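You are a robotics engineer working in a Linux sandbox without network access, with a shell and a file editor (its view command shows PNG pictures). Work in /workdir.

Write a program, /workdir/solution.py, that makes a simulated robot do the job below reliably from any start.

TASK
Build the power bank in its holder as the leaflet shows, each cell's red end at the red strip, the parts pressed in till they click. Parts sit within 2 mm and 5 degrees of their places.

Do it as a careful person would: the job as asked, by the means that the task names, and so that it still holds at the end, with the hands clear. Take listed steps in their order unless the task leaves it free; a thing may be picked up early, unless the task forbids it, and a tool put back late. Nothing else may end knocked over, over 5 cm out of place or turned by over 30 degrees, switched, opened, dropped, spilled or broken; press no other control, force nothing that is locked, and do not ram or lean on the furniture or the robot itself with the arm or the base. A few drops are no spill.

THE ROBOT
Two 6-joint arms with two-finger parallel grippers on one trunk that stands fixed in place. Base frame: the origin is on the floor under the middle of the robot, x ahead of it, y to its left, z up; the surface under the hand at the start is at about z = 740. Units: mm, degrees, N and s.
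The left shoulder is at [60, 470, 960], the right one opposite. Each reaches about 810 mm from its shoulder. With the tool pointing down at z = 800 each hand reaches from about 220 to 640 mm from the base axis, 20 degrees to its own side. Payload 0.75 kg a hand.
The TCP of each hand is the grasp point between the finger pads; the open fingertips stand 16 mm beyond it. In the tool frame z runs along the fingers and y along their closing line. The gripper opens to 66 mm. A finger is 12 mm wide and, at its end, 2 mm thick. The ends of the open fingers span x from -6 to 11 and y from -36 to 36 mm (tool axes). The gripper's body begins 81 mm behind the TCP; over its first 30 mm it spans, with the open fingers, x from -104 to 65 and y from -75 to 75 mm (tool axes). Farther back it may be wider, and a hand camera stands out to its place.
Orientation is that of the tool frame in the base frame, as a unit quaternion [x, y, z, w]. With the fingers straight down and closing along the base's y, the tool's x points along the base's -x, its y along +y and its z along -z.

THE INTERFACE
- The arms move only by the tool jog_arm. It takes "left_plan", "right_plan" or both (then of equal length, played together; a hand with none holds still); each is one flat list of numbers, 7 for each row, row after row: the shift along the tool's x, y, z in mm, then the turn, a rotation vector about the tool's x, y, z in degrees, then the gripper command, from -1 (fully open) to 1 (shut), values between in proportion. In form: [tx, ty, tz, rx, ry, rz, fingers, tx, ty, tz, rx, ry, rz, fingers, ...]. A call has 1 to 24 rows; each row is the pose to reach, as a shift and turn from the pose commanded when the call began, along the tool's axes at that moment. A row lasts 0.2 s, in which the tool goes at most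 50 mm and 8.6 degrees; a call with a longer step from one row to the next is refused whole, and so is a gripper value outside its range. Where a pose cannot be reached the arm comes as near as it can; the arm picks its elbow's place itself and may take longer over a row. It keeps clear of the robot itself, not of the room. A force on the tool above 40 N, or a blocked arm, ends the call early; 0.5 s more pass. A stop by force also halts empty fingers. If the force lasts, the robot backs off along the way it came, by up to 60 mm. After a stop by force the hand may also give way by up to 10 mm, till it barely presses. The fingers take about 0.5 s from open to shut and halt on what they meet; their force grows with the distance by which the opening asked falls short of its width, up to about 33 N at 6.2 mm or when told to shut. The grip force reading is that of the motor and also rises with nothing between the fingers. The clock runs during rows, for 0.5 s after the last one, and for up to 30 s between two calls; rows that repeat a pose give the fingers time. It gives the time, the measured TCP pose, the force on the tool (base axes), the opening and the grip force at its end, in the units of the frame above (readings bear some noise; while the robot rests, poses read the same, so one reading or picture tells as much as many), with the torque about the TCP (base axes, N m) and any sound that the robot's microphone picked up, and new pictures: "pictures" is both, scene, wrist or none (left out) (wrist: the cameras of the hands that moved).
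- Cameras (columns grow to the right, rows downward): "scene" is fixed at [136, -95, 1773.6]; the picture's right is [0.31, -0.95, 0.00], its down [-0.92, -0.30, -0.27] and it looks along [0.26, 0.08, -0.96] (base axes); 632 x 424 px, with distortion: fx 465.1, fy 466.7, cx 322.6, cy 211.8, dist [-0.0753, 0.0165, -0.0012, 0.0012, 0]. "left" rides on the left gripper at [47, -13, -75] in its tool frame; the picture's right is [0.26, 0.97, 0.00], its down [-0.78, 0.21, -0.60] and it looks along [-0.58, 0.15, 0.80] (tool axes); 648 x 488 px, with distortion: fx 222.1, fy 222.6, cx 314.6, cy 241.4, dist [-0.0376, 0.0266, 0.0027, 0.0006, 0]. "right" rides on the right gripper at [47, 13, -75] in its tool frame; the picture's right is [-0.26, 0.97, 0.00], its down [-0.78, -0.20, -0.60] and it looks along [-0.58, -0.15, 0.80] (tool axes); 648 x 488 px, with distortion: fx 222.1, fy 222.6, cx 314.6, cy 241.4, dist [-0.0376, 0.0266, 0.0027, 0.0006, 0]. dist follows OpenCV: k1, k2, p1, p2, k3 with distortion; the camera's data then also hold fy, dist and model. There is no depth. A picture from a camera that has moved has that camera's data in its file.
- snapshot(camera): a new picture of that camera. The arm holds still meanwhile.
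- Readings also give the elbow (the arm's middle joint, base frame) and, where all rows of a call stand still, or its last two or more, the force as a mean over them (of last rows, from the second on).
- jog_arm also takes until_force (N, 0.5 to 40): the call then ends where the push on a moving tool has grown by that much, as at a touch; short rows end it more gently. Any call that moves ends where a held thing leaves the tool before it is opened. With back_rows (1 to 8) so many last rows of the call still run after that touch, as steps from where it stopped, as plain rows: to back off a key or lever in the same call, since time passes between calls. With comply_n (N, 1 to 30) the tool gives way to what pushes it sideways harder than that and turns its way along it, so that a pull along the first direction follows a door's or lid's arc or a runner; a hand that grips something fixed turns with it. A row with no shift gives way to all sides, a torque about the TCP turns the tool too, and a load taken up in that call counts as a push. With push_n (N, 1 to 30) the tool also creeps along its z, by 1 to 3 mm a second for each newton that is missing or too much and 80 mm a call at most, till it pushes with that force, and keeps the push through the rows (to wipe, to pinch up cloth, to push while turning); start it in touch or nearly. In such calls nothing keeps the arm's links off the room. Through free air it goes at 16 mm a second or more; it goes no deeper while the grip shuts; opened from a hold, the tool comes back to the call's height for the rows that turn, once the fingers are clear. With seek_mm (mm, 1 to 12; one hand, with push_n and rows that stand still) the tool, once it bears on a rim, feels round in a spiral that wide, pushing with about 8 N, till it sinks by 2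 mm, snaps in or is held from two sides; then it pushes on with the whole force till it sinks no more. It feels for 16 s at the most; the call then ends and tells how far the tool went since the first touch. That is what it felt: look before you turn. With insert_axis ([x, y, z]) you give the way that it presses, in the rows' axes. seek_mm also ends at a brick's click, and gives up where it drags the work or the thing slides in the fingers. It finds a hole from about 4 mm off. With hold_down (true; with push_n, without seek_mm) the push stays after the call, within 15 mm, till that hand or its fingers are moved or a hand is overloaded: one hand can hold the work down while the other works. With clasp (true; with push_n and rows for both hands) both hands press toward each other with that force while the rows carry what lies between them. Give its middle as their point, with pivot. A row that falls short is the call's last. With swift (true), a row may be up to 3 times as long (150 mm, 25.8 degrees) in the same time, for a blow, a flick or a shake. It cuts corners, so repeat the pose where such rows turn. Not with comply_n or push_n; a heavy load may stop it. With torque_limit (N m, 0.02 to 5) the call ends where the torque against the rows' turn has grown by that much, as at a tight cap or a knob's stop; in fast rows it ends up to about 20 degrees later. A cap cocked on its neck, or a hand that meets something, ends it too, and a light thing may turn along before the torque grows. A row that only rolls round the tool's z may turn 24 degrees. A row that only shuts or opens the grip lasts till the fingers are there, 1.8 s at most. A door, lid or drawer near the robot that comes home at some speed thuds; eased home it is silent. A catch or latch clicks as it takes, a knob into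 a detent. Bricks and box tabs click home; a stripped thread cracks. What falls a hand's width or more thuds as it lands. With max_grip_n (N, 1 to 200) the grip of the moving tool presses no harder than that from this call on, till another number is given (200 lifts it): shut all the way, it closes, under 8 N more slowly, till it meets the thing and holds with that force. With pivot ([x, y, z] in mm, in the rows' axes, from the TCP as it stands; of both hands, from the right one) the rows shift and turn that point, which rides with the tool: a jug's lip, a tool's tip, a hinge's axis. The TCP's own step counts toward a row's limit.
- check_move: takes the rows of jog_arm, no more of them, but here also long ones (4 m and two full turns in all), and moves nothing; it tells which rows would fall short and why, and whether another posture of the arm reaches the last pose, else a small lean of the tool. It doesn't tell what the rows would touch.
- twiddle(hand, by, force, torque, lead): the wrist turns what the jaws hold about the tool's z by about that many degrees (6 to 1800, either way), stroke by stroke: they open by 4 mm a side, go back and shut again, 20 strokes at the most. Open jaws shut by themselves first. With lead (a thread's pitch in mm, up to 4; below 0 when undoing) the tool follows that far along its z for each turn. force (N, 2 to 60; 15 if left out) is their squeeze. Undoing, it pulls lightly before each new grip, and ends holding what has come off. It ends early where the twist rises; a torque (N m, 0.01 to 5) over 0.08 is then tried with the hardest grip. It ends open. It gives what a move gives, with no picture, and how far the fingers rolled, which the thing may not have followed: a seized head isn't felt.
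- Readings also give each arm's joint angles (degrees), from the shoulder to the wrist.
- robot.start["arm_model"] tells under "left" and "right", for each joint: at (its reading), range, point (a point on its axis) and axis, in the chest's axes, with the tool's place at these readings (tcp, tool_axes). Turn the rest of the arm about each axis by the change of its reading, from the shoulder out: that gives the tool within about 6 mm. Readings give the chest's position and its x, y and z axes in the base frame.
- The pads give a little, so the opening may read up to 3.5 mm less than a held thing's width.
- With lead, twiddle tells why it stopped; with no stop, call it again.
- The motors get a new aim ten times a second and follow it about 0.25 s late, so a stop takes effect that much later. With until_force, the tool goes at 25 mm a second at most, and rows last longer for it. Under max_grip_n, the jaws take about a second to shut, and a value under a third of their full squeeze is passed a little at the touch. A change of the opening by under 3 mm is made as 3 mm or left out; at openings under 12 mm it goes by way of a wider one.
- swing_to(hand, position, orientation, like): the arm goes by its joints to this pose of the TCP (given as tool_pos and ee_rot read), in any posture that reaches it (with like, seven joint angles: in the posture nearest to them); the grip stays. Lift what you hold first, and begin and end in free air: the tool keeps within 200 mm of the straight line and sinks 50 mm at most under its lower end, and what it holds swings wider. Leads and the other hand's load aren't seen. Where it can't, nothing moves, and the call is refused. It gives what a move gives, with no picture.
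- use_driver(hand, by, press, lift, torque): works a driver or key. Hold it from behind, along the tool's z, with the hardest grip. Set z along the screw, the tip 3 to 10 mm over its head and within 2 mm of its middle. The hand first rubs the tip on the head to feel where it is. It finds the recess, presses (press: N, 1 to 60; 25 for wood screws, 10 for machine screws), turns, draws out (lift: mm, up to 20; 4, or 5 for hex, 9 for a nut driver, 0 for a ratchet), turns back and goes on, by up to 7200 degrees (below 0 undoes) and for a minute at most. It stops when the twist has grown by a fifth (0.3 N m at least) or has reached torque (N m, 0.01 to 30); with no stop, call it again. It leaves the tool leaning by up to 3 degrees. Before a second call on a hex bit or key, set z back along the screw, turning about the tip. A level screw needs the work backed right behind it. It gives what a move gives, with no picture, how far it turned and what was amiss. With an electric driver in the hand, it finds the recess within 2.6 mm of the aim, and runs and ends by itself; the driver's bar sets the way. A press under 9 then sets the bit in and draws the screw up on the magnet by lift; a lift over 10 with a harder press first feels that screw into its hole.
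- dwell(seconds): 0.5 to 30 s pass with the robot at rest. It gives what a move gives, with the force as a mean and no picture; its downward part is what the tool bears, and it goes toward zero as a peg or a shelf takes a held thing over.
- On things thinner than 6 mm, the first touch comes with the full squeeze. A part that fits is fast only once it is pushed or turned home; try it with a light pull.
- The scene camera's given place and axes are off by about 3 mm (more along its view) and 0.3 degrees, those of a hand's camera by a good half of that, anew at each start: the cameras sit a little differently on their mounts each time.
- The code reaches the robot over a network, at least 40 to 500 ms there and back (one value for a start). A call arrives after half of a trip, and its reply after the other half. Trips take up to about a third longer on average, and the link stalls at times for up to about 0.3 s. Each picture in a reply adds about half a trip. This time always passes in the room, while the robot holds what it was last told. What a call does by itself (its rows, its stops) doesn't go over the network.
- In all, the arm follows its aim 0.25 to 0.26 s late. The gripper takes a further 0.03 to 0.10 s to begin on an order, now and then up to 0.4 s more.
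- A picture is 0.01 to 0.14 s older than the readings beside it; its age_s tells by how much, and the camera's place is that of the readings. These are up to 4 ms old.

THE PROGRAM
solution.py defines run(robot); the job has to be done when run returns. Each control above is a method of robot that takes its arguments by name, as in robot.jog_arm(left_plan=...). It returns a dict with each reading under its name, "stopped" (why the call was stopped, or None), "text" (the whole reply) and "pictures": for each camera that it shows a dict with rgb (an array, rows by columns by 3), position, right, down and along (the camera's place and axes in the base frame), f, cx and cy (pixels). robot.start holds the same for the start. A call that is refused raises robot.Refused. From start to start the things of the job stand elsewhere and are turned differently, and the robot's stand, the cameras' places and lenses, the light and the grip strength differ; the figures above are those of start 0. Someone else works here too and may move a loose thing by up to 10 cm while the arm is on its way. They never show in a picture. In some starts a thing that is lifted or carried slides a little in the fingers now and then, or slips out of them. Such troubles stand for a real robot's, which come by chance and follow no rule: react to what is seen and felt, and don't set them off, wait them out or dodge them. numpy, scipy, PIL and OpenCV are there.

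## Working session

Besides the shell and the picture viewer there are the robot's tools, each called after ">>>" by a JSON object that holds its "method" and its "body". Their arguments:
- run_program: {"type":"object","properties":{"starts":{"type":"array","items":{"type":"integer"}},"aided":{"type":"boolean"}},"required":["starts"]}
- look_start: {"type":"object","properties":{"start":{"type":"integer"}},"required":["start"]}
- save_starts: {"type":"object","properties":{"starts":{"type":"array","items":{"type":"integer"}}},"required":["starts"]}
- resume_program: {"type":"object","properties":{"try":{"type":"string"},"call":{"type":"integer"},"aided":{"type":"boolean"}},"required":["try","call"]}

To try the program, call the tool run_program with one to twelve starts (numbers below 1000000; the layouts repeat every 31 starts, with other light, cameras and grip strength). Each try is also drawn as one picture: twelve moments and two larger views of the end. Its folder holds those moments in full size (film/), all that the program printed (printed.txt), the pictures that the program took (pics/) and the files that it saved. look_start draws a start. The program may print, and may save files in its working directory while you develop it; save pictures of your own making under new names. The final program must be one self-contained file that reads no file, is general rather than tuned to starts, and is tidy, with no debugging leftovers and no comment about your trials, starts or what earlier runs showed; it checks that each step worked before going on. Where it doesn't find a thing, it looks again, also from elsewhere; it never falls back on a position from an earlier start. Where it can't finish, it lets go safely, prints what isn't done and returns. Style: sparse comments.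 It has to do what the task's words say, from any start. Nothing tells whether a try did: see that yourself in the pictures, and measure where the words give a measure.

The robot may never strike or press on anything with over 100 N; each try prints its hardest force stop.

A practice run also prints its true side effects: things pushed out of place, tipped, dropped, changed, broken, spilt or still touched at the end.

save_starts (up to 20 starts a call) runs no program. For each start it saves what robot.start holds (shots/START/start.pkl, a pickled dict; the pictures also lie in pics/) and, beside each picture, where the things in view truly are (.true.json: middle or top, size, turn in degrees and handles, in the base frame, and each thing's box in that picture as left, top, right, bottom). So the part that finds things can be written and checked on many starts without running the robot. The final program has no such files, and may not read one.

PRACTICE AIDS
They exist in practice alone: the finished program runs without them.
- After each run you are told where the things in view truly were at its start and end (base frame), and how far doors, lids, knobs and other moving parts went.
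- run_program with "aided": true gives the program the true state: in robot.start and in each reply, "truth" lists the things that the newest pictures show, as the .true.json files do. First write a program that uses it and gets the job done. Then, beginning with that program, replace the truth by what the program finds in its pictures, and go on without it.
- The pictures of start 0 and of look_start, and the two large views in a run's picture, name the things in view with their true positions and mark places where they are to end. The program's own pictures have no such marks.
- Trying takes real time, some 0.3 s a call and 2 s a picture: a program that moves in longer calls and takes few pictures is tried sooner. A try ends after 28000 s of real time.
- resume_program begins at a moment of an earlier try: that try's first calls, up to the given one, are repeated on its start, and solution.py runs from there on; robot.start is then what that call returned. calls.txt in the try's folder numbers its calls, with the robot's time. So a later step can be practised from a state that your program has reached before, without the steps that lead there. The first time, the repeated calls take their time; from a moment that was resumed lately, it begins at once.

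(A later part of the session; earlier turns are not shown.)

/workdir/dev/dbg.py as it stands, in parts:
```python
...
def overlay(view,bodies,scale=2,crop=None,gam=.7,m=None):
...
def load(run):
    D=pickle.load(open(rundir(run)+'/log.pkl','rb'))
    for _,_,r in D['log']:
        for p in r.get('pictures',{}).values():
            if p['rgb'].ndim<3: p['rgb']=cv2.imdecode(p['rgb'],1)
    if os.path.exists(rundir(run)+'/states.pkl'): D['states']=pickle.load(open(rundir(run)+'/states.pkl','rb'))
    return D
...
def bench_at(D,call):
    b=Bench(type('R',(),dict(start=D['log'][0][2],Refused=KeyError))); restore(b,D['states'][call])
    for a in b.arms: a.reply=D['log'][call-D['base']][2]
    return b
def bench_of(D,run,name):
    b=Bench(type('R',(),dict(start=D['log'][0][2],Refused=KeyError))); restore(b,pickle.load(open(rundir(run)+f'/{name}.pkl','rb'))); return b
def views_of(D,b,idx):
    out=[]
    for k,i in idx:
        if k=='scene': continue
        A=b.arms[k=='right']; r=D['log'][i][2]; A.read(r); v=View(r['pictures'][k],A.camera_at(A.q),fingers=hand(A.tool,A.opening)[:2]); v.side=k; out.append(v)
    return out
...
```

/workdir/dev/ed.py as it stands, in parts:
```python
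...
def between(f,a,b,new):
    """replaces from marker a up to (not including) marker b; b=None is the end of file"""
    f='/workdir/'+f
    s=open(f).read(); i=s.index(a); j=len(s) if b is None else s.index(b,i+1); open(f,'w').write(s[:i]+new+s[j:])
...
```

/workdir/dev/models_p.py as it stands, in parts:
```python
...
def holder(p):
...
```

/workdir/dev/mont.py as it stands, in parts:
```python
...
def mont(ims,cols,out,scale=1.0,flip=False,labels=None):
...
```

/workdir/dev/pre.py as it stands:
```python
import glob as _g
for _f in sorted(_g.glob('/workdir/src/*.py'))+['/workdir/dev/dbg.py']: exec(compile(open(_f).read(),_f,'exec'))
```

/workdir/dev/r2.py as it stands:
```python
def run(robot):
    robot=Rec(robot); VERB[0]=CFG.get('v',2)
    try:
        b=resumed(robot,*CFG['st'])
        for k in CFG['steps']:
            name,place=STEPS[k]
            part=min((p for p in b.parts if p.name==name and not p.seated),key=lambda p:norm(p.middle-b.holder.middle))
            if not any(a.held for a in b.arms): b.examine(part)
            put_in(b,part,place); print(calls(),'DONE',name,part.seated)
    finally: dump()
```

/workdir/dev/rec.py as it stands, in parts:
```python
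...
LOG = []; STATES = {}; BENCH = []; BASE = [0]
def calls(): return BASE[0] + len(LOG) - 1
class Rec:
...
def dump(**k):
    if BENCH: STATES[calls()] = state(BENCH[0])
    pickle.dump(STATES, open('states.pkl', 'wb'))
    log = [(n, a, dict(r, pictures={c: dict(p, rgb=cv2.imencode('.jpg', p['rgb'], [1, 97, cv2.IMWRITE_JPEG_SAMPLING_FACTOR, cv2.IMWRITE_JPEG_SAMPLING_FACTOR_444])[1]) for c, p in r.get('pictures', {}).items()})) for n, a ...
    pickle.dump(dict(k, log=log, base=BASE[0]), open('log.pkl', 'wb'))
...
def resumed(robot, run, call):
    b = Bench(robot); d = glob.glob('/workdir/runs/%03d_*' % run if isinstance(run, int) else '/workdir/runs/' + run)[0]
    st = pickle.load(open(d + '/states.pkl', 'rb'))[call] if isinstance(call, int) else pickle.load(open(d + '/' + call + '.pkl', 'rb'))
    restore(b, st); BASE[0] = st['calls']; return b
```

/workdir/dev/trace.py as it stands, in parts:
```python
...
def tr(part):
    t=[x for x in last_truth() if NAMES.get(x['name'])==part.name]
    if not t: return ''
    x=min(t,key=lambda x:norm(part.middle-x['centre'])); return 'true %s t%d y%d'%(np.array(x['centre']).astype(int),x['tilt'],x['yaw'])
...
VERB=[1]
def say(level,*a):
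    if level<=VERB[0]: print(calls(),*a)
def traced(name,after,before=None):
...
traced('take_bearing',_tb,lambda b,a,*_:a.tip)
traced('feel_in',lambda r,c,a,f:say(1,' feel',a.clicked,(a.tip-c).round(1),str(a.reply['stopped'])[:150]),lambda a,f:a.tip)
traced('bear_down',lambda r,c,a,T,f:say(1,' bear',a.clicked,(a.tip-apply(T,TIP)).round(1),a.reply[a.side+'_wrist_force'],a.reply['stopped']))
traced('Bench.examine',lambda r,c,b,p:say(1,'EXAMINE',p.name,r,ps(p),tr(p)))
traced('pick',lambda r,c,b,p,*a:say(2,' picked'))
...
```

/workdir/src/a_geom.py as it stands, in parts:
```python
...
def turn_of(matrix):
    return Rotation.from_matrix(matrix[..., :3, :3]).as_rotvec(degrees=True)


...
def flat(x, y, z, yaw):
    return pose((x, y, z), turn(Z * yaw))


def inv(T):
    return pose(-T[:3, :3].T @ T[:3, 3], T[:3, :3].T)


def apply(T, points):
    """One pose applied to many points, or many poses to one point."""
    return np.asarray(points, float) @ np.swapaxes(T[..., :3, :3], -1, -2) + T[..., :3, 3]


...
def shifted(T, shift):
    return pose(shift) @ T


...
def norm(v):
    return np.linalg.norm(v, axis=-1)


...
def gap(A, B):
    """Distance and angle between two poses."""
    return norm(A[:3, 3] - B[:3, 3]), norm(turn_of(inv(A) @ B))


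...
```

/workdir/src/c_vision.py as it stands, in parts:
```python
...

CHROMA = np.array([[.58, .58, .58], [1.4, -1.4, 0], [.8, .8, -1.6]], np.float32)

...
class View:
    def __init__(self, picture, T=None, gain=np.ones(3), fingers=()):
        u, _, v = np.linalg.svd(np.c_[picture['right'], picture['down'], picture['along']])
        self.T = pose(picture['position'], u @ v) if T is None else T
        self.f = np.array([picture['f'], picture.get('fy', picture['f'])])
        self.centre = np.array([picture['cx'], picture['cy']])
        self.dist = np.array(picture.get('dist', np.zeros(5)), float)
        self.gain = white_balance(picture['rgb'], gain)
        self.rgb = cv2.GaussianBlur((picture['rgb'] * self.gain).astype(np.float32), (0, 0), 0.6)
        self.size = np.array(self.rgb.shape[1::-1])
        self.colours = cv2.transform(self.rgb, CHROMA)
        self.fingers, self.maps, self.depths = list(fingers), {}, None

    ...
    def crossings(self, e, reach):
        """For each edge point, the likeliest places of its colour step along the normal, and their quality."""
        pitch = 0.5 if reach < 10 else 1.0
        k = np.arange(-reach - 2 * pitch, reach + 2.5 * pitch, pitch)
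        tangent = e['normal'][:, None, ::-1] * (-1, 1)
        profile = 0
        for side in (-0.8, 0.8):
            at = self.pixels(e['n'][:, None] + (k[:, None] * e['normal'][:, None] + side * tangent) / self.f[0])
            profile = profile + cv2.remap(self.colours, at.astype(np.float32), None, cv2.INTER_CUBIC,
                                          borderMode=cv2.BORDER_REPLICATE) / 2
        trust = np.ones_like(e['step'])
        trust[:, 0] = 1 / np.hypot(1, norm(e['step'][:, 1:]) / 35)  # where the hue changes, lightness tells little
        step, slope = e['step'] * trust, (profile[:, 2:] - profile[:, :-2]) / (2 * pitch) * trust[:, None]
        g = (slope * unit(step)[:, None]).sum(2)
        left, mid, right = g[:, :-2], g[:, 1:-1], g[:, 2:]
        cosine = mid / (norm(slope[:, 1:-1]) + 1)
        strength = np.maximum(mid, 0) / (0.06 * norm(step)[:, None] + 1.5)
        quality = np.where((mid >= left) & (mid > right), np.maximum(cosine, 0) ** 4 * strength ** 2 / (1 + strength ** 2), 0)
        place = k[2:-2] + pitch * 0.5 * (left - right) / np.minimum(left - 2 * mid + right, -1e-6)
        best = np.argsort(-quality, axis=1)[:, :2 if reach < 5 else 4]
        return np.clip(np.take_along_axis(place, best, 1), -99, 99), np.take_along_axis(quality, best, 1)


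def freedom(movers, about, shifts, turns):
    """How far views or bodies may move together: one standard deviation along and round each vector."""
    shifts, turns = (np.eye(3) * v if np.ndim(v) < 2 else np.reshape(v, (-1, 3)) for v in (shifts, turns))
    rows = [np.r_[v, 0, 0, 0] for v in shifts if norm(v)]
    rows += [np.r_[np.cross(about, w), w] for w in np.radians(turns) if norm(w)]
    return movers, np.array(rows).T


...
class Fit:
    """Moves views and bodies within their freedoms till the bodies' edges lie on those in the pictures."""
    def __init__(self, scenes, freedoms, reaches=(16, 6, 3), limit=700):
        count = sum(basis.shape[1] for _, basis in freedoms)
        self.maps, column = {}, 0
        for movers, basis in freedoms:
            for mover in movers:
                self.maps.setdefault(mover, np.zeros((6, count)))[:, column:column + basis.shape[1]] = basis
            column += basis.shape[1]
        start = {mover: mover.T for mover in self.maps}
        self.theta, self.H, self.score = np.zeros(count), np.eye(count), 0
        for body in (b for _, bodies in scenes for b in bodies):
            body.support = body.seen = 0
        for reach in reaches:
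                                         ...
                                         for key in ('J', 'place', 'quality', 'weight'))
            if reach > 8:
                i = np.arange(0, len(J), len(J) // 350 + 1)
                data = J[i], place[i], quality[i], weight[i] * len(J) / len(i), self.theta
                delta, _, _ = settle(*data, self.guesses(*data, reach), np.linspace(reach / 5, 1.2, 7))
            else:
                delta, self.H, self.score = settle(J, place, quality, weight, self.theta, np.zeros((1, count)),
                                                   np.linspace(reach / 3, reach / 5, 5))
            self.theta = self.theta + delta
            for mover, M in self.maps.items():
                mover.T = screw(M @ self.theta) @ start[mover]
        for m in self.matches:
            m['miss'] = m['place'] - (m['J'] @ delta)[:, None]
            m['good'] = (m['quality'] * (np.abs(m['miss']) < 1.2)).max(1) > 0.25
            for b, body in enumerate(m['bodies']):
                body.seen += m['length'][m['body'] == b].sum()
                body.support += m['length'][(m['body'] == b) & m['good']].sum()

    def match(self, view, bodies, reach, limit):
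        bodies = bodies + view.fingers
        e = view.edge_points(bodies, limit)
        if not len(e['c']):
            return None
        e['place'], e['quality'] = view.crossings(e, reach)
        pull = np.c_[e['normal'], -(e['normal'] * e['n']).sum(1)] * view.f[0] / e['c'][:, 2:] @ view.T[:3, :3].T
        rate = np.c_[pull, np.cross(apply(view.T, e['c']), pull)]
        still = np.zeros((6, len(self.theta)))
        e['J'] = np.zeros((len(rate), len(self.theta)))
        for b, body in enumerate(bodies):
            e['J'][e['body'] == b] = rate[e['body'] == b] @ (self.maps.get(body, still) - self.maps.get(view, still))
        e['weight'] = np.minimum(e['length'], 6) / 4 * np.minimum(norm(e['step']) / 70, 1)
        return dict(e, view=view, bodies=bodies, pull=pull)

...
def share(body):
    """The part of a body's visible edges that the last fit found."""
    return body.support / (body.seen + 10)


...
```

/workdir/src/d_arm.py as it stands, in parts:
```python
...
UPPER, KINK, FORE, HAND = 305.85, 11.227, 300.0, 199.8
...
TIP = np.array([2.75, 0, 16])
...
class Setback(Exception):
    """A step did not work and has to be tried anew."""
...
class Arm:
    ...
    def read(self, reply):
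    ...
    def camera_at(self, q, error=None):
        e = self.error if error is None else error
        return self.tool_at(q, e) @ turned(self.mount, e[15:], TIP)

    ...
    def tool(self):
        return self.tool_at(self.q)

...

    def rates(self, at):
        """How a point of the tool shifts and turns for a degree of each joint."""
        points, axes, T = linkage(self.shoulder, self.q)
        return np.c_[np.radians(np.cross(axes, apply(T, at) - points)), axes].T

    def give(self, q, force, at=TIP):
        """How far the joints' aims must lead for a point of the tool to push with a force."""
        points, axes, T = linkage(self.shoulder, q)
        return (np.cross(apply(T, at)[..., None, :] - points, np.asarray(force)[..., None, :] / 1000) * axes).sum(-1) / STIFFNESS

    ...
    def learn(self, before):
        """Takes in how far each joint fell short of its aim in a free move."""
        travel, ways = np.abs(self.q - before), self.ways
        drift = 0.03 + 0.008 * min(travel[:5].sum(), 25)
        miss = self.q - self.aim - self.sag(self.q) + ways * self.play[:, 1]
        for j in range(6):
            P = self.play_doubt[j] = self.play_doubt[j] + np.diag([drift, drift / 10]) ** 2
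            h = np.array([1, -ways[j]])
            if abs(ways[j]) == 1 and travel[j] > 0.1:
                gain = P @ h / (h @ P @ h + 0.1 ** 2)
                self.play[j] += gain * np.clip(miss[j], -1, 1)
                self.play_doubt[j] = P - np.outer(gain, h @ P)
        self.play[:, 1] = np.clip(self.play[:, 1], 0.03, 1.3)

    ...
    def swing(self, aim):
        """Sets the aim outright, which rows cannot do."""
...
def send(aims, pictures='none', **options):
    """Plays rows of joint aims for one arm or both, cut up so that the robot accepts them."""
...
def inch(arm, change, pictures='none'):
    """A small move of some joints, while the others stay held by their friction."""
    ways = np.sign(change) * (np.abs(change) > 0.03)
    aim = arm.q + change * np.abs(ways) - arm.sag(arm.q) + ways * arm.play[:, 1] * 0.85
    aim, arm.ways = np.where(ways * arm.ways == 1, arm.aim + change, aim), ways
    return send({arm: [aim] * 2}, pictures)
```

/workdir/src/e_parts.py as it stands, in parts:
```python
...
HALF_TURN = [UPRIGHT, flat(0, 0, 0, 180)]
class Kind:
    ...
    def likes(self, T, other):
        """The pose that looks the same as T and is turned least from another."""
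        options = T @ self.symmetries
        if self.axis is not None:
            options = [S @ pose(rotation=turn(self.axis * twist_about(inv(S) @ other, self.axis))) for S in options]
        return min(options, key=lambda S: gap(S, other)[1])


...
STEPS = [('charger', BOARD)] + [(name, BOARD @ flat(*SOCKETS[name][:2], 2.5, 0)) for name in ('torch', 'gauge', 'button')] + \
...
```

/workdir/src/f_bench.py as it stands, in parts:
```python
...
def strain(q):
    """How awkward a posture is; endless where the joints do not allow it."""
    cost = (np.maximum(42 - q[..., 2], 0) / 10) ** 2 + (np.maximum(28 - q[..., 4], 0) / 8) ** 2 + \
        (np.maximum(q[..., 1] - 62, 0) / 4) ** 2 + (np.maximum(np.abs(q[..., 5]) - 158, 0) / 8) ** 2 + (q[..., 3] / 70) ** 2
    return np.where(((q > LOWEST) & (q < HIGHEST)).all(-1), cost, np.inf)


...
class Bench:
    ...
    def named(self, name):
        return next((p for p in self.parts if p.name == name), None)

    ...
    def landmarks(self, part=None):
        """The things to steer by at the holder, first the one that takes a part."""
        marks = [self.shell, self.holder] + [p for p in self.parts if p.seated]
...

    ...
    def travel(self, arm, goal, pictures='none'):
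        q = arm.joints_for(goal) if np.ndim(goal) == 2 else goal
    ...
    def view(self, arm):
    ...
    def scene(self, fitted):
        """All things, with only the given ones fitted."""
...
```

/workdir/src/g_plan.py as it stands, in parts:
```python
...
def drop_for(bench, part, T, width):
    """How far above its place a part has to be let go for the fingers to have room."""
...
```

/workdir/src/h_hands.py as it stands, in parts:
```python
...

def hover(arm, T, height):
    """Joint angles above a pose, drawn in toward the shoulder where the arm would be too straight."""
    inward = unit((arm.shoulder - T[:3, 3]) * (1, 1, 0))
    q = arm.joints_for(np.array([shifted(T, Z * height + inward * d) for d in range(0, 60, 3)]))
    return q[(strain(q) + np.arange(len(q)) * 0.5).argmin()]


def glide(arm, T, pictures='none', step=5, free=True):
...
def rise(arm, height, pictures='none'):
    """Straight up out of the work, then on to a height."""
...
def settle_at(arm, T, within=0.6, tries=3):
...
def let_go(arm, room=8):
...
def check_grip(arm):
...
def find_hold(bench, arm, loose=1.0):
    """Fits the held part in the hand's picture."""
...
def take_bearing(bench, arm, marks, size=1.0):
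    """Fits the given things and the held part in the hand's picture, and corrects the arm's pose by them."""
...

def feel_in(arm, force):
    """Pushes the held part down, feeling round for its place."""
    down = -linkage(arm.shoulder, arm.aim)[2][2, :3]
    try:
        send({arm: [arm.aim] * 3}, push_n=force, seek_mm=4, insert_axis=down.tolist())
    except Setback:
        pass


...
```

```bash
cd /workdir && ./e <<'EOF'
between(D,"\n\ndef inch(",None,"")
EOF
cat > dev/r3.py <<'E'
def run(robot):
    robot=Rec(robot); VERB[0]=1
    try:
        b=resumed(robot,24,103); A=b.arms[1]; rng=np.random.default_rng(0)
        part=A.held=b.named('torch'); A.width=12
        g=[(g,w) for g,w in zip(part.kind.grips,part.kind.widths) if w==12]
        P=b.shell.T@STEPS[1][1]
        S,G=min(((P@s,G) for s in HALF_TURN for G,w in g),key=lambda x:gap(x[0]@x[1],A.tool)[1]); A.hold=inv(G); find_hold(b,A); find_hold(b,A)
        marks=b.landmarks(part); take_bearing(b,A,marks,3)
        for off in [(2,0),(0,2),(-2,0),(0,-2),(1,0),(0,1),(-1,0),(0,-1),(0,0),(0,0),(0,0),(0,0)]:
            o=np.r_[off,0]
            goal=shifted(S,o+Z*4.5)@inv(A.hold); glide(A,goal); settle_at(A,goal,0.6,2); take_bearing(b,A,marks)
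            r0=(A.tool@A.hold)[:3,3]-S[:3,3]
            glide(A,shifted(S,o+Z*0)@inv(A.hold),step=2,free=False); r1=(A.tool@A.hold)[:3,3]-S[:3,3]
            a=A.aim; send({A:a+np.outer(np.linspace(0,1,4)[1:],A.give(A.q,-Z*5))},'wrist'); r2=(A.tool@A.hold)[:3,3]-S[:3,3]
            take_bearing(b,A,marks); T=A.tool@A.hold
            print(calls(),off,r0.round(1),r1.round(1),r2.round(1),(T[:3,3]-S[:3,3]).round(1),turn_of(T@inv(S)).round(1),A.clicked,tr(part))
            if A.clicked: break
            send({A:[a]}); glide(A,shifted(A.tool,Z*5),free=False)
    finally: dump()
E
./mk r3 ""
```

```text
(no output)
```

>>> {"method": "resume_program", "body": {"try": "024_start7", "call": 103, "aided": true}}

```text
start 7: the program ran to its end; ended at 310 s after 7 calls; force stops 0; side effects: pb torch is still touched; picture: runs/026_start7/film.png
truly, at the start (base frame, mm): red contact strip middle [639.0, 203.0, 754.0], turned -91.0 degrees; white contact strip middle [593.0, 204.0, 754.0], turned -91.0 degrees; protection board middle [524.0, -246.0, 754.0], turned -108.0 degrees; round cell middle [322.0, 182.0, 749.0], turned -146.0 degrees; round cell middle [416.0, 207.0, 755.0], turned 89.0 degrees; round cell middle [416.0, 124.0, 755.0], turned 104.0 degrees; round cell middle [515.0, 259.0, 755.0], turned -91.0 degrees; round cell middle [514.0, 205.0, 755.0], turned -91.0 degrees; round cell middle [530.0, 100.0, 752.0], turned 130.0 degrees; charger board middle [473.0, -317.0, 759.0], turned -111.0 degrees; charge gauge middle [505.0, -202.0, 751.0], turned 168.0 degrees; power button middle [387.0, -320.0, 750.0], turned -144.0 degrees; torch module middle [332.0, 20.0, 745.0], turned -50.0 degrees; upper shell middle [420.0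, -23.0, 767.0], turned -81.0 degrees; parts board middle [445.0, -258.0, 747.0], turned -108.0 degrees; lower shell middle [535.0, -35.0, 762.0], turned -90.0 degrees
truly, at the end (base frame, mm): red contact strip middle [639.0, 203.0, 754.0], turned -91.0 degrees; white contact strip middle [593.0, 204.0, 754.0], turned -91.0 degrees; protection board middle [523.0, -247.0, 754.0], turned -107.0 degrees; round cell middle [322.0, 182.0, 749.0], turned -146.0 degrees; round cell middle [416.0, 207.0, 755.0], turned 89.0 degrees; round cell middle [416.0, 124.0, 755.0], turned 104.0 degrees; round cell middle [515.0, 259.0, 755.0], turned -91.0 degrees; round cell middle [514.0, 205.0, 755.0], turned -91.0 degrees; round cell middle [530.0, 100.0, 752.0], turned 130.0 degrees; charger board middle [535.0, -107.0, 762.0], turned -91.0 degrees; charge gauge middle [503.0, -203.0, 751.0], turned 170.0 degrees; power button middle [387.0, -320.0, 751.0], turned 86.0 degrees; torch module middle [563.0, -112.0, 770.0], turned 90.0 degrees; upper shell middle [420.0, -23.0, 767.0], turned -81.0 degrees; lower shell middle [535.0, -35.0, 762.0], turned -90.0 degrees; parts board middle [420.0, -23.0, 756.0], turned -79.0 degrees
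110 (2, 0) [ 1.2 -0.7  3.5] [ 2.9 -0.9 -0.6] [ 1.  -2.2 -0.9] [ 1.3 -1.2 -1.3] [-0.2  0.6 -0.3] True true [ 563 -112  770] t1 y90
```

```bash
cd /workdir && cat > /tmp/b2.py <<'E'
exec(open('/workdir/dev/pre.py').read())
D=load(26); b=bench_at(D,110); A=b.arms[1]; part=A.held
ims=[]
v=b.view(A); sc=b.scene([part]+b.landmarks())
ims.append(overlay(v,sc+v.fingers,9,(part.middle,560,560),gam=1))
print(part.middle,(A.hold[:3,3]))
D=load(22); b2=bench_of(D,21,'s0'); A=b2.arms[1]
for c in (94,95):
    r=D['log'][c-68][2]; A.read(r); A.grip=A.opening; v=b2.view(A); lid=b2.named('lid'); t=b2.named('torch'); t.T=flat(417.7,30.1,773,28)
    Fit([(v,b2.scene([lid]))],[freedom([v]+v.fingers,A.tip,3,1)],(16,6,3)); print(share(lid),lid.T[:3,3])
    Fit([(v,b2.scene([t]))],[freedom([t],t.middle,(3,3,0),(0,0,3))],(16,6,3)); print(t.T[:3,3]-lid.T[:3,3],share(t))
    if c==95: ims.append(overlay(v,b2.scene([t])+v.fingers,9,(t.middle,560,560),gam=1))
    for k in range(3): Fit([(v,b2.scene([t]))],[freedom([t],t.middle,3,(0,0,3))],(6,3)); print(t.T[:3,3]-lid.T[:3,3],share(t))
mont(ims,2,'/tmp/v.png')
E
python /tmp/b2.py
```

```text
[ 568.95 -111.68  766.7 ] [ 1.   -0.27 22.18]
0.8483750460328566 [426.1  -24.81 758.48]
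[-8.1  54.82 14.52] 0.8983957219251337
[-8.58 54.89 11.29] 0.921832884097035
[-8.47 54.9  11.15] 0.9331103678929766
[-8.47 54.91 11.15] 0.9331103678929766
0.9871843653464384 [426.1  -24.81 758.48]
[-7.56 55.39 14.52] 0.8256302521008403
[-8.59 55.36 10.94] 0.9315789473684211
[-8.87 55.37 10.01] 0.9299191374663073
[-8.96 55.35  9.73] 0.9385026737967914
```

View /tmp/v.png

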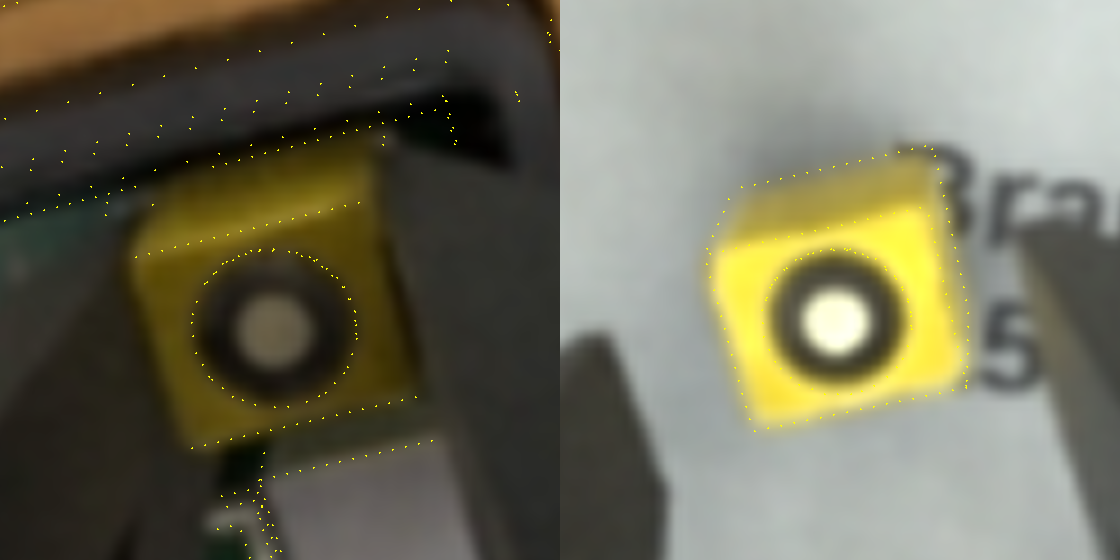

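```bash
cd /workdir && cat > /tmp/b3.py <<'E'
exec(open('/workdir/dev/pre.py').read())
for s in (1,2,5,7,18,24):
    run=f'019_start{s}'; D=load(run); b=bench_of(D,run,'a'); out=[]
    idx=[(k,i) for i,(n,a,r) in enumerate(D['log']) for k in r.get('pictures',{}) if k!='scene' and i>5 and (k,i) not in D['V'] and not (n=='jog_arm' and len(a[k+'_plan'])==21)]
    for side in ('left','right'):
      o=[]
      for g in (1,1.6,2.2):
        num=den=0; sc=0
        for v in views_of(D,b,[x for x in idx if x[0]==side][1:6:2]):
            raw=[r['pictures'][side]['rgb'] for n,a,r in D['log'] if side in r.get('pictures',{})]
            raw=min(raw,key=lambda x:np.abs(x[::20,::20]*v.gain-v.rgb[::20,::20]).sum())
            v.colours=cv2.transform(cv2.GaussianBlur((160/g**.5*(raw*v.gain/160)**g).astype(np.float32),(0,0),.6),CHROMA)
            f=Fit([(v,b.scene([b.holder,b.shell]))],[freedom([v]+v.fingers,b.holder.middle,2.5,.8),freedom([b.shell],b.shell.middle,(.4,.4,0),(0,0,.2))],(12,5,3))
            m=f.matches[0]; k=(m['quality']*(abs(m['miss'])<1.2)).argmax(1); miss=m['miss'][np.arange(len(k)),k]; ok=m['good']&(abs(m['step'][:,0])>60)
            num+=(miss*np.sign(m['step'][:,0]))[ok].sum(); den+=ok.sum(); sc+=(miss[ok]**2).sum()
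        o.append('%.2f/%.2f/%d'%(num/den,(sc/den)**.5,den))
      print(s,side,o)
E
python /tmp/b3.py
```

```text
1 left ['-0.24/0.52/630', '-0.09/0.43/602', '0.01/0.41/574']
1 right ['-0.18/0.42/646', '-0.02/0.35/650', '0.06/0.34/651']
2 left ['-0.18/0.49/527', '-0.02/0.43/543', '0.09/0.44/558']
2 right ['-0.35/0.54/567', '-0.16/0.44/589', '-0.02/0.41/587']
5 left ['-0.20/0.44/422', '-0.03/0.38/419', '0.07/0.35/408']
5 right ['-0.33/0.54/551', '-0.13/0.43/554', '0.01/0.40/550']
7 left ['-0.14/0.40/591', '0.02/0.35/588', '0.09/0.36/569']
7 right ['-0.12/0.48/363', '-0.01/0.45/387', '0.07/0.46/396']
18 left ['-0.10/0.40/507', '0.03/0.38/510', '0.09/0.39/511']
18 right ['-0.23/0.46/658', '-0.05/0.40/670', '0.05/0.36/661']
24 left ['-0.15/0.42/578', '-0.02/0.41/544', '0.05/0.40/535']
24 right ['-0.28/0.47/527', '-0.10/0.36/536', '0.02/0.35/531']
```

```bash
cd /workdir && ./e <<'EOF'
sub(C,"""        self.rgb = cv2.GaussianBlur((picture['rgb'] * self.gain).astype(np.float32), (0, 0), 0.6)
        self.size = np.array(self.rgb.shape[1::-1])
        self.colours = cv2.transform(self.rgb, CHROMA)
""","""        self.light = cv2.GaussianBlur(np.float32(picture['rgb'] * self.gain + 1) ** GAMMA, (0, 0), 0.6)
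        self.rgb = self.light ** (1 / GAMMA)
        self.size = np.array(self.rgb.shape[1::-1])
""")
sub(C,"CHROMA = ","GAMMA = 2.2\nCHROMA = ")
sub(C,"""            profile = profile + cv2.remap(self.colours, at.astype(np.float32), None, cv2.INTER_CUBIC,
                                          borderMode=cv2.BORDER_REPLICATE) / 2
""","""            profile = profile + cv2.remap(self.light if reach < 5 else self.rgb, at.astype(np.float32), None, cv2.INTER_CUBIC,
                                          borderMode=cv2.BORDER_REPLICATE) / 2
        if reach < 5:  # blur spreads light, so only there does an edge keep its place
            profile = profile * np.maximum(profile.mean(1, keepdims=True), 1) ** (1 / GAMMA - 1) / GAMMA
        profile = profile @ CHROMA.T
""")
EOF
python /tmp/b2.py; python - <<'E'
exec(open('/workdir/dev/pre.py').read())
D=load(26); b=bench_at(D,110); A=b.arms[1]; part=A.held
for k in range(4): find_hold(b,A); print(A.hold[:3,3],share(part))
E
```

```text
[ 568.95 -111.68  766.7 ] [ 1.   -0.27 22.18]
0.8424950869579133 [426.1  -24.81 758.48]
[-7.89 54.99 14.52] 0.8342245989304813
[-8.34 55.03 11.44] 0.8233695652173914
[-8.39 55.08 10.76] 0.9202453987730062
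[-8.56 55.07  9.84] 0.8356545961002786
0.9795668753437218 [426.1  -24.81 758.48]
[-7.19 55.71 14.52] 0.8634453781512605
[-7.8  55.7  12.35] 0.9394736842105263
[-7.96 55.69 11.85] 0.9460916442048517
[-7.97 55.68 11.8 ] 0.946524064171123
[ 1.1  -0.23 21.36] 0.7702702702702703
[ 1.06 -0.17 20.78] 0.8127090301003345
[ 1.09 -0.13 20.35] 0.8145695364238411
[ 1.06 -0.09 20.18] 0.8084415584415584
```

```bash
cd /workdir && ./e <<'EOF'
sub(C,"""        count = sum(basis.shape[1] for _, basis in freedoms)
        self.maps, column = {}, 0
""","""        count = sum(basis.shape[1] for _, basis in freedoms) + 1  # the last lets small things look larger or smaller
        self.maps, column = {}, 0
""")
sub(C,"""            self.theta = self.theta + delta
""","""            self.theta = np.r_[(self.theta + delta)[:-1], 0]
""")
sub(C,"""        rate = np.c_[pull, np.cross(apply(view.T, e['c']), pull)]
""","""        points = apply(view.T, e['c'])
        rate = np.c_[pull, np.cross(points, pull)]
""")
sub(C,"""            e['J'][e['body'] == b] = rate[e['body'] == b] @ (self.maps.get(body, still) - self.maps.get(view, still))
""","""            i = e['body'] == b
            e['J'][i] = rate[i] @ (self.maps.get(body, still) - self.maps.get(view, still))
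            e['J'][i, -1] = 0.03 * ((points[i] - body.middle) * pull[i]).sum(1) * (body.shape.radius < 20)
""")
EOF
cat > dev/r3.py <<'E'
def run(robot):
    robot=Rec(robot); VERB[0]=1
    try:
        b=resumed(robot,24,103); A=b.arms[1]; rng=np.random.default_rng(0)
        part=A.held=b.named('torch'); A.width=12; A.clicked=False
        g=[(g,w) for g,w in zip(part.kind.grips,part.kind.widths) if w==12]
        P=b.shell.T@STEPS[1][1]
        S,G=min(((P@s,G) for s in HALF_TURN for G,w in g),key=lambda x:gap(x[0]@x[1],A.tool)[1]); A.hold=inv(G); find_hold(b,A); find_hold(b,A)
        marks=b.landmarks(part); take_bearing(b,A,marks,3)
        for off in [(2,0),(0,2),(-2,0),(0,-2),(1,0),(0,1),(-1,0),(0,-1),(0,0),(0,0),(0,0),(0,0)]:
            o=np.r_[off,0]
            goal=shifted(S,o+Z*4.5)@inv(A.hold); glide(A,goal); settle_at(A,goal,0.6,2); take_bearing(b,A,marks)
            r0=(A.tool@A.hold)[:3,3]-S[:3,3]
            glide(A,shifted(S,o+Z*0)@inv(A.hold),step=2,free=False); r1=(A.tool@A.hold)[:3,3]-S[:3,3]
            a=A.aim; send({A:a+np.outer(np.linspace(0,1,4)[1:],A.give(A.q,-Z*5))},'wrist'); r2=(A.tool@A.hold)[:3,3]-S[:3,3]
            take_bearing(b,A,marks); T=A.tool@A.hold
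            print(calls(),off,r0.round(1),r1.round(1),r2.round(1),(T[:3,3]-S[:3,3]).round(1),turn_of(T@inv(S)).round(1),A.clicked,tr(part))
            if A.clicked: break
            send({A:[a]}); glide(A,shifted(A.tool,Z*5),free=False)
    finally: dump()
E
./mk r3 ""
```

```text
(no output)
```

>>> {"method": "resume_program", "body": {"try": "024_start7", "call": 103, "aided": true}}

```text
start 7: the program crashed; ended at 419 s after 95 calls; force stops 0; side effects: pb torch is still touched; picture: runs/027_start7/film.png
truly, at the start (base frame, mm): red contact strip middle [639.0, 203.0, 754.0], turned -91.0 degrees; white contact strip middle [593.0, 204.0, 754.0], turned -91.0 degrees; protection board middle [524.0, -246.0, 754.0], turned -108.0 degrees; round cell middle [322.0, 182.0, 749.0], turned -146.0 degrees; round cell middle [416.0, 207.0, 755.0], turned 89.0 degrees; round cell middle [416.0, 124.0, 755.0], turned 104.0 degrees; round cell middle [515.0, 259.0, 755.0], turned -91.0 degrees; round cell middle [514.0, 205.0, 755.0], turned -91.0 degrees; round cell middle [530.0, 100.0, 752.0], turned 130.0 degrees; charger board middle [473.0, -317.0, 759.0], turned -111.0 degrees; charge gauge middle [505.0, -202.0, 751.0], turned 168.0 degrees; power button middle [387.0, -320.0, 750.0], turned -144.0 degrees; torch module middle [332.0, 20.0, 745.0], turned -50.0 degrees; upper shell middle [420.0, -23.0, 767.0], turned -81.0 degrees; parts board middle [445.0, -258.0, 747.0], turned -108.0 degrees; lower shell middle [535.0, -35.0, 762.0], turned -90.0 degrees
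truly, at the end (base frame, mm): red contact strip middle [639.0, 203.0, 754.0], turned -91.0 degrees; white contact strip middle [593.0, 204.0, 754.0], turned -91.0 degrees; protection board middle [523.0, -247.0, 754.0], turned -107.0 degrees; round cell middle [322.0, 182.0, 749.0], turned -146.0 degrees; round cell middle [416.0, 207.0, 755.0], turned 89.0 degrees; round cell middle [416.0, 124.0, 755.0], turned 104.0 degrees; round cell middle [515.0, 259.0, 755.0], turned -91.0 degrees; round cell middle [514.0, 205.0, 755.0], turned -91.0 degrees; round cell middle [530.0, 100.0, 752.0], turned 130.0 degrees; charger board middle [535.0, -107.0, 762.0], turned -90.0 degrees; charge gauge middle [503.0, -203.0, 751.0], turned 170.0 degrees; power button middle [387.0, -320.0, 751.0], turned 86.0 degrees; torch module middle [590.0, -104.0, 775.0], turned 93.0 degrees; upper shell middle [420.0, -23.0, 767.0], turned -81.0 degrees; lower shell middle [535.0, -35.0, 762.0], turned -90.0 degrees; parts board middle [420.0, -23.0, 756.0], turned -79.0 degrees
110 (2, 0) [1.8 0.1 5.1] [ 3.  -0.9 -0.1] [ 0.5 -1.8 -0.3] [ 1.7 -1.3 -0.9] [ 0.1  0.7 -0.3] False true [ 563 -112  770] t1 y90
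118 (0, 2) [-0.4  2.8  3.7] [1.  2.3 1.7] [ 0.   1.5 -0.4] [ 0.2  1.8 -0.5] [ 0.1  0.1 -0.1] False true [ 561 -109  770] t2 y90
126 (-2, 0) [-2.9 -0.6  3.7] [-1.8  0.1  1.3] [-0.9 -1.  -1. ] [-1.1 -0.3 -0.7] [-0.3 -0.2  0. ] False true [ 560 -111  769] t3 y90
134 (0, -2) [ 0.8 -2.6  5.1] [-0.7 -3.4  0.7] [-0.7 -2.6  0.5] [-0.8 -2.6  1. ] [-0.1  0.4  0.1] False true [ 561 -113  770] t2 y91
142 (1, 0) [ 1.3 -0.1  4.1] [ 0.7 -0.8  1.5] [-1.2  0.1 -1.5] [-1.1 -0.2 -1.4] [-0.4  0.3 -0.1] False true [ 560 -111  768] t2 y91
150 (0, 1) [0.9 1.4 5.3] [-0.   1.   2.6] [-1.3 -0.3 -1.7] [-1.2 -0.3 -1.8] [-0.2  1.3 -0.1] False true [ 560 -111  768] t2 y91
158 (-1, 0) [-1.5  0.7  5.1] [-0.3 -0.3  3.9] [-1.2 -0.5 -0.4] [-1.  -0.5 -0.4] [-0.3 -0.2 -0.1] False true [ 560 -111  769] t3 y91
166 (0, -1) [-2.1 -2.2  4.7] [ 0.2 -1.   1.9] [-0.9 -0.7 -0.7] [-1.  -0.6 -0.6] [-0.2  0.4 -0.1] False true [ 560 -111  768] t3 y91
174 (0, 0) [ 0.2 -0.9  6. ] [1.5 0.6 3.6] [-0.2 -1.1 -0.1] [-0.1 -0.6 -0.4] [-0.  -1.3 -0.2] False true [ 561 -111  768] t3 y91
182 (0, 0) [0.5 2.1 3.8] [1.8 0.7 0.5] [-0.9  0.2 -1.6] [-1.  -0.5 -1.9] [ 0.1  0.6 -0.1] False true [ 560 -111  768] t3 y91
190 (0, 0) [1.2 1.2 4.7] [5.3 2.4 4.8] [3.2 0.4 4.6] [4.9 1.7 5.2] [-0.2 -0.1  0.6] False true [ 565 -110  775] t3 y92
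Traceback (most recent call last):
  File "solution.py", line 1696, in run
    a=A.aim; send({A:a+np.outer(np.linspace(0,1,4)[1:],A.give(A.q,-Z*5))},'wrist'); r2=(A.tool@A.hold)[:3,3]-S[:3,3]
             ~~~~^^^^^^^^^^^^^^^^^^^^^^^^^^^^^^^^^^^^^^^^^^^^^^^^^^^^^^^^^^^^^^^^^
  File "solution.py", line 793, in send
    raise Setback(cut)
<run_path>.Setback: right hand out of reach, approached as far as the arm can
```

```bash
cd /workdir && ./e <<'EOF'
sub(F,"(np.maximum(42 - q[..., 2], 0) / 10) ** 2","(np.maximum(58 - q[..., 2], 0) / 12) ** 2")
sub(D,"""                gain = P @ h / (h @ P @ h + 0.1 ** 2)
""","""                gain = P @ h / (h @ P @ h + noise[j] ** 2)
""")
sub(D,"        for j in range(6):\n            P =","        noise = 0.09 + np.array([0, 0.03, 0.07, 0, 0.04, 0]) / np.tan(np.radians(np.clip(self.q[2] - KINK, 10, 90))) ** 2\n        for j in range(6):\n            P =")
between(D,"    def rates(","    def give(","")
between(H,"def feel_in(",None,'''def load(arm, forces, pictures='none'):
    """Bears down with the tips, which are in touch, by steps of force till something clicks; then eases off again."""
    start, lead, low = arm.aim, arm.give(arm.q, -Z), 0
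    try:
        for force in forces:
            if not arm.clicked:
                send({arm: start + np.outer(np.linspace(low, force, 4)[1:], lead)}, pictures)
                low = force
        send({arm: start + np.outer((low / 2, 0), lead)})
    except Setback:
        pass


def press(bench, arm, part, place):
    """Presses a part home that lies in its place."""
    top = apply(place, (0, 0, part.shape.high[2])) if part.name != 'cell' else place[:3, 3] + Z * 8.1
    T = shifted(arm.tool, top - arm.tip)
    T = shifted(T, Z * 5 * abs(T[2, 0]))
    arm.grip = 8 if part.name == 'cell' else 0
    glide(arm, shifted(T, Z * 8), 'wrist')
    take_bearing(bench, arm, bench.landmarks())
    glide(arm, shifted(T, Z * 4), step=2)
    settle_at(arm, shifted(T, Z * 4))
    glide(arm, shifted(T, -Z * 2), step=2, free=False)
    load(arm, FORCES)
    rise(arm, 20)


def line_up(bench, arm, marks, T):
    """Brings the held part to a pose by what the camera shows."""
    for _ in range(2):
        check_grip(arm)
        take_bearing(bench, arm, marks)
        goal = T @ inv(arm.hold)
        if norm((arm.tip - apply(goal, TIP)) * (1, 1, 0.3)) < 0.8 and gap(arm.tool, goal)[1] < 1:
            return
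        glide(arm, goal, step=3)
        settle_at(arm, goal, 0.7, 2)


def offset_in_touch(bench, arm, marks, place):
    """How far the held part is from its place; since it touches, it cannot be lower than that."""
    take_bearing(bench, arm, marks)
    T = arm.tool @ arm.hold
    ray = apply(T, arm.held.shape.middle) - arm.camera_at(arm.q)[:3, 3]
    T = shifted(T, ray / ray[2] * np.clip(place[2, 3] + 0.3 - T[2, 3], 0, 2.5))
    arm.hold = inv(arm.tool) @ T
    return T[:3, 3] - place[:3, 3]


def seat(bench, part, step):
    arm, entry, marks = step.arm, part.kind.entry, bench.landmarks(part)
    bench.travel(arm, hover(arm, step.T @ inv(arm.hold), entry + 22), 'wrist')
    find_hold(bench, arm)
    if not take_bearing(bench, arm, marks, 3):
        raise Setback('the shell is not seen')
    place = part.kind.likes(step.T, arm.tool @ arm.hold)
    drop = drop_for(bench, part, place @ inv(arm.hold), arm.width)
    if drop is None:
        raise Setback('the fingers have no room')
    glide(arm, shifted(place, Z * (entry + 8)) @ inv(arm.hold), 'wrist')
    arm.clicked = False
    for dither in DITHERS:
        line_up(bench, arm, marks, shifted(place, dither + Z * (entry + 2.5)))
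        glide(arm, shifted(place, dither + Z * (drop - 2.5)) @ inv(arm.hold), step=2, free=False)
        load(arm, [5])
        off = offset_in_touch(bench, arm, marks, place)
        if arm.clicked or norm(off[:2]) < 2 and off[2] < drop + 2.5:
            load(arm, [] if drop else FORCES)
            if arm.clicked or drop:
                break
        glide(arm, shifted(arm.tool, Z * (entry + 4 - off[2])), 'wrist', 3, False)
    else:
        raise Setback(f'the {part.name} does not go in')
    let_go(arm, 4)
    part.T = place
    rise(arm, 20)
    arm.swing(arm.aim)
    if not arm.clicked:
        press(bench, arm, part, place)
    part.seated = arm.clicked
    rise(arm, 30)
''')
sub(H,"\ndef hover(","""
FORCES = (10, 17, 24, 31, 38)
DITHERS = np.array([(0, 0, 0), (0, 0, 0), (0.7, 0, 0), (-0.7, 0, 0), (0, 0.7, 0), (0, -0.7, 0), (0, 0, 0)])


def hover(""")
between('dev/trace.py',"traced('feel_in'","traced('Bench.examine'","""traced('load',lambda r,c,a,f,*_:f and say(1+(len(f)==1),' load',a.clicked,len(LOG)-c[1]-1,(a.tip-c[0]).round(1),LOG[-2][2][a.side+'_wrist_force'],a.reply['stopped'] or ''),lambda a,*_:(a.tip,len(LOG)))
traced('offset_in_touch',lambda r,c,b,a,*_:say(1,' touch',r.round(1),tr(a.held)))
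""")
EOF
./mk r2 "st=(21,'s0'),steps=[1,2,3,4,5,6,7,8],v=1"
```

```text
(no output)
```

>>> {"method": "resume_program", "body": {"try": "021_start7", "call": 68, "aided": true}}

```text
start 7: the program crashed; ended at 480 s after 114 calls; force stops 0; side effects: pb button is still touched; picture: runs/028_start7/film.png
truly, at the start (base frame, mm): red contact strip middle [639.0, 203.0, 754.0], turned -91.0 degrees; white contact strip middle [593.0, 204.0, 754.0], turned -91.0 degrees; protection board middle [524.0, -246.0, 754.0], turned -108.0 degrees; round cell middle [322.0, 182.0, 749.0], turned -146.0 degrees; round cell middle [416.0, 207.0, 755.0], turned 89.0 degrees; round cell middle [416.0, 124.0, 755.0], turned 104.0 degrees; round cell middle [515.0, 259.0, 755.0], turned -91.0 degrees; round cell middle [514.0, 205.0, 755.0], turned -91.0 degrees; round cell middle [530.0, 100.0, 752.0], turned 130.0 degrees; charger board middle [473.0, -317.0, 759.0], turned -111.0 degrees; charge gauge middle [505.0, -202.0, 751.0], turned 168.0 degrees; power button middle [387.0, -320.0, 750.0], turned -144.0 degrees; torch module middle [332.0, 20.0, 745.0], turned -50.0 degrees; upper shell middle [420.0, -23.0, 767.0], turned -81.0 degrees; parts board middle [445.0, -258.0, 747.0], turned -108.0 degrees; lower shell middle [535.0, -35.0, 762.0], turned -90.0 degrees
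truly, at the end (base frame, mm): red contact strip middle [639.0, 203.0, 754.0], turned -91.0 degrees; white contact strip middle [593.0, 204.0, 754.0], turned -91.0 degrees; protection board middle [523.0, -247.0, 754.0], turned -107.0 degrees; round cell middle [322.0, 182.0, 749.0], turned -146.0 degrees; round cell middle [416.0, 207.0, 755.0], turned 89.0 degrees; round cell middle [416.0, 124.0, 755.0], turned 104.0 degrees; round cell middle [515.0, 259.0, 755.0], turned -91.0 degrees; round cell middle [514.0, 205.0, 755.0], turned -91.0 degrees; round cell middle [530.0, 100.0, 752.0], turned 130.0 degrees; charger board middle [535.0, -106.0, 762.0], turned -90.0 degrees; charge gauge middle [535.0, -99.0, 768.0], turned -91.0 degrees; power button middle [510.0, -100.0, 794.0], turned 138.0 degrees; torch module middle [561.0, -110.0, 767.0], turned 89.0 degrees; upper shell middle [420.0, -23.0, 767.0], turned -81.0 degrees; lower shell middle [535.0, -35.0, 762.0], turned -90.0 degrees; parts board middle [445.0, -258.0, 747.0], turned -108.0 degrees
76 EXAMINE torch True [337.5  21.2 741.8] z[-0.77 -0.64 -0.01] h20 true [332  20 745] t90 y-50
76 PLAN torch pick:l/42 rest:l/48 pick:r/24 seat:r/24
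86 PLAN torch rest:l/48 pick:r/24 seat:r/24
92 PLAN torch pick:r/24 seat:r/24
100 PLAN torch seat:r/24
110  touch [-0.2  0.   0.2] true [ 561 -110  768] t1 y89
112  load True 1 [-0.6 -0.3 -1.1] [4.8, 4.3, 11.6] 
116 DONE torch True
120 EXAMINE gauge True [ 509.  -203.6  750.5] z[-0.37 -0.93 -0.02] h-22 true [ 503 -203  751] t90 y170
120 PLAN gauge pick:r/43 rest:r/48 pick:r/12 seat:r/12
126 PLAN gauge rest:r/48 pick:r/12 seat:r/12
132 PLAN gauge pick:r/12 seat:r/12
142 PLAN gauge seat:r/13
150  touch [0.1 0.1 1.2] true [536 -98 769] t3 y-91
154  load True 3 [-0.3 -0.2 -1.3] [-2.9, -4.6, 23.8] 
158 DONE gauge True
159 EXAMINE button True [ 392.4 -320.   747.8] z[-1.    0.07  0.03] h-94 true [ 387 -320  751] t90 y86
159 PLAN button pick:r/2 rest:r/0 pick:r/48 seat:r/42
168 PLAN button rest:r/0 pick:r/48 seat:r/42
173 PLAN button pick:r/48 seat:r/42
181 PLAN button seat:r/41
Traceback (most recent call last):
  File "solution.py", line 1704, in run
    put_in(b,part,place); print(calls(),'DONE',name,part.seated)
    ~~~~~~^^^^^^^^^^^^^^
  File "solution.py", line 1596, in put_in
    {'pick': pick, 'rest': rest, 'pass': hand_over, 'seat': seat}[step.what](bench, part, step)
    ~~~~~~~~~~~~~~~~~~~~~~~~~~~~~~~~~~~~~~~~~~~~~~~~~~~~~~~~~~~~~~~~~~~~~~~~^^^^^^^^^^^^^^^^^^^
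  File "solution.py", line 1562, in seat
    raise Setback('the fingers have no room')
<run_path>.Setback: the fingers have no room
```

```bash
cd /workdir && ./e <<'EOF'
between(H,"def seat(",None,'''def seat(bench, part, step):
    arm, entry, marks, hold = step.arm, part.kind.entry, bench.landmarks(part), step.arm.hold
    bench.travel(arm, hover(arm, step.T @ inv(hold), entry + 22), 'wrist')
    find_hold(bench, arm)
    if max(np.divide(gap(hold, arm.hold), (3, 6))) > 1:
        raise Setback(f'the {part.name} has shifted in the fingers')
    if not take_bearing(bench, arm, marks, 3):
        raise Setback('the shell is not seen')
    place = part.kind.likes(step.T, step.T @ inv(hold) @ arm.hold)
    drop = drop_for(bench, part, step.T @ step.grip, arm.width) if part.name == 'cell' else 0
    glide(arm, shifted(place, Z * (entry + 8)) @ inv(arm.hold), 'wrist')
    arm.clicked, pushes = False, 0
    for dither in DITHERS:
        line_up(bench, arm, marks, shifted(place, dither + Z * (entry + 2.5)))
        glide(arm, shifted(place, dither + Z * (drop - 2.5)) @ inv(arm.hold), step=2, free=False)
        load(arm, [5])
        off = offset_in_touch(bench, arm, marks, place)
        if arm.clicked or norm(off[:2]) < 2 and off[2] < drop + 3:
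            load(arm, [] if drop else FORCES)
            pushes += 1
            if arm.clicked or drop or pushes > 2 and norm(offset_in_touch(bench, arm, marks, place)) < 1.3:
                break
        glide(arm, shifted(arm.tool, Z * (entry + 4 - off[2])), 'wrist', 3, False)
    else:
        raise Setback(f'the {part.name} does not go in')
    let_go(arm, 4)
    part.T = place
    rise(arm, 20)
    arm.swing(arm.aim)
    if not arm.clicked:
        press(bench, arm, part, place)
    part.seated = arm.clicked
    rise(arm, 30)
''')
sub('dev/r2.py',"part=min((p for p in b.parts if p.name==name and not p.seated),key=lambda p:norm(p.middle-b.holder.middle))","part=min((p for p in b.parts if p.name==name and not p.seated),key=lambda p:norm(p.middle-b.holder.middle)-1e4*any(a.held is p for a in b.arms))")
EOF
./mk r2 "st=(28,181),steps=[3,4,5,6,7,8,9,10,11,12],v=1"
```

```text
(no output)
```

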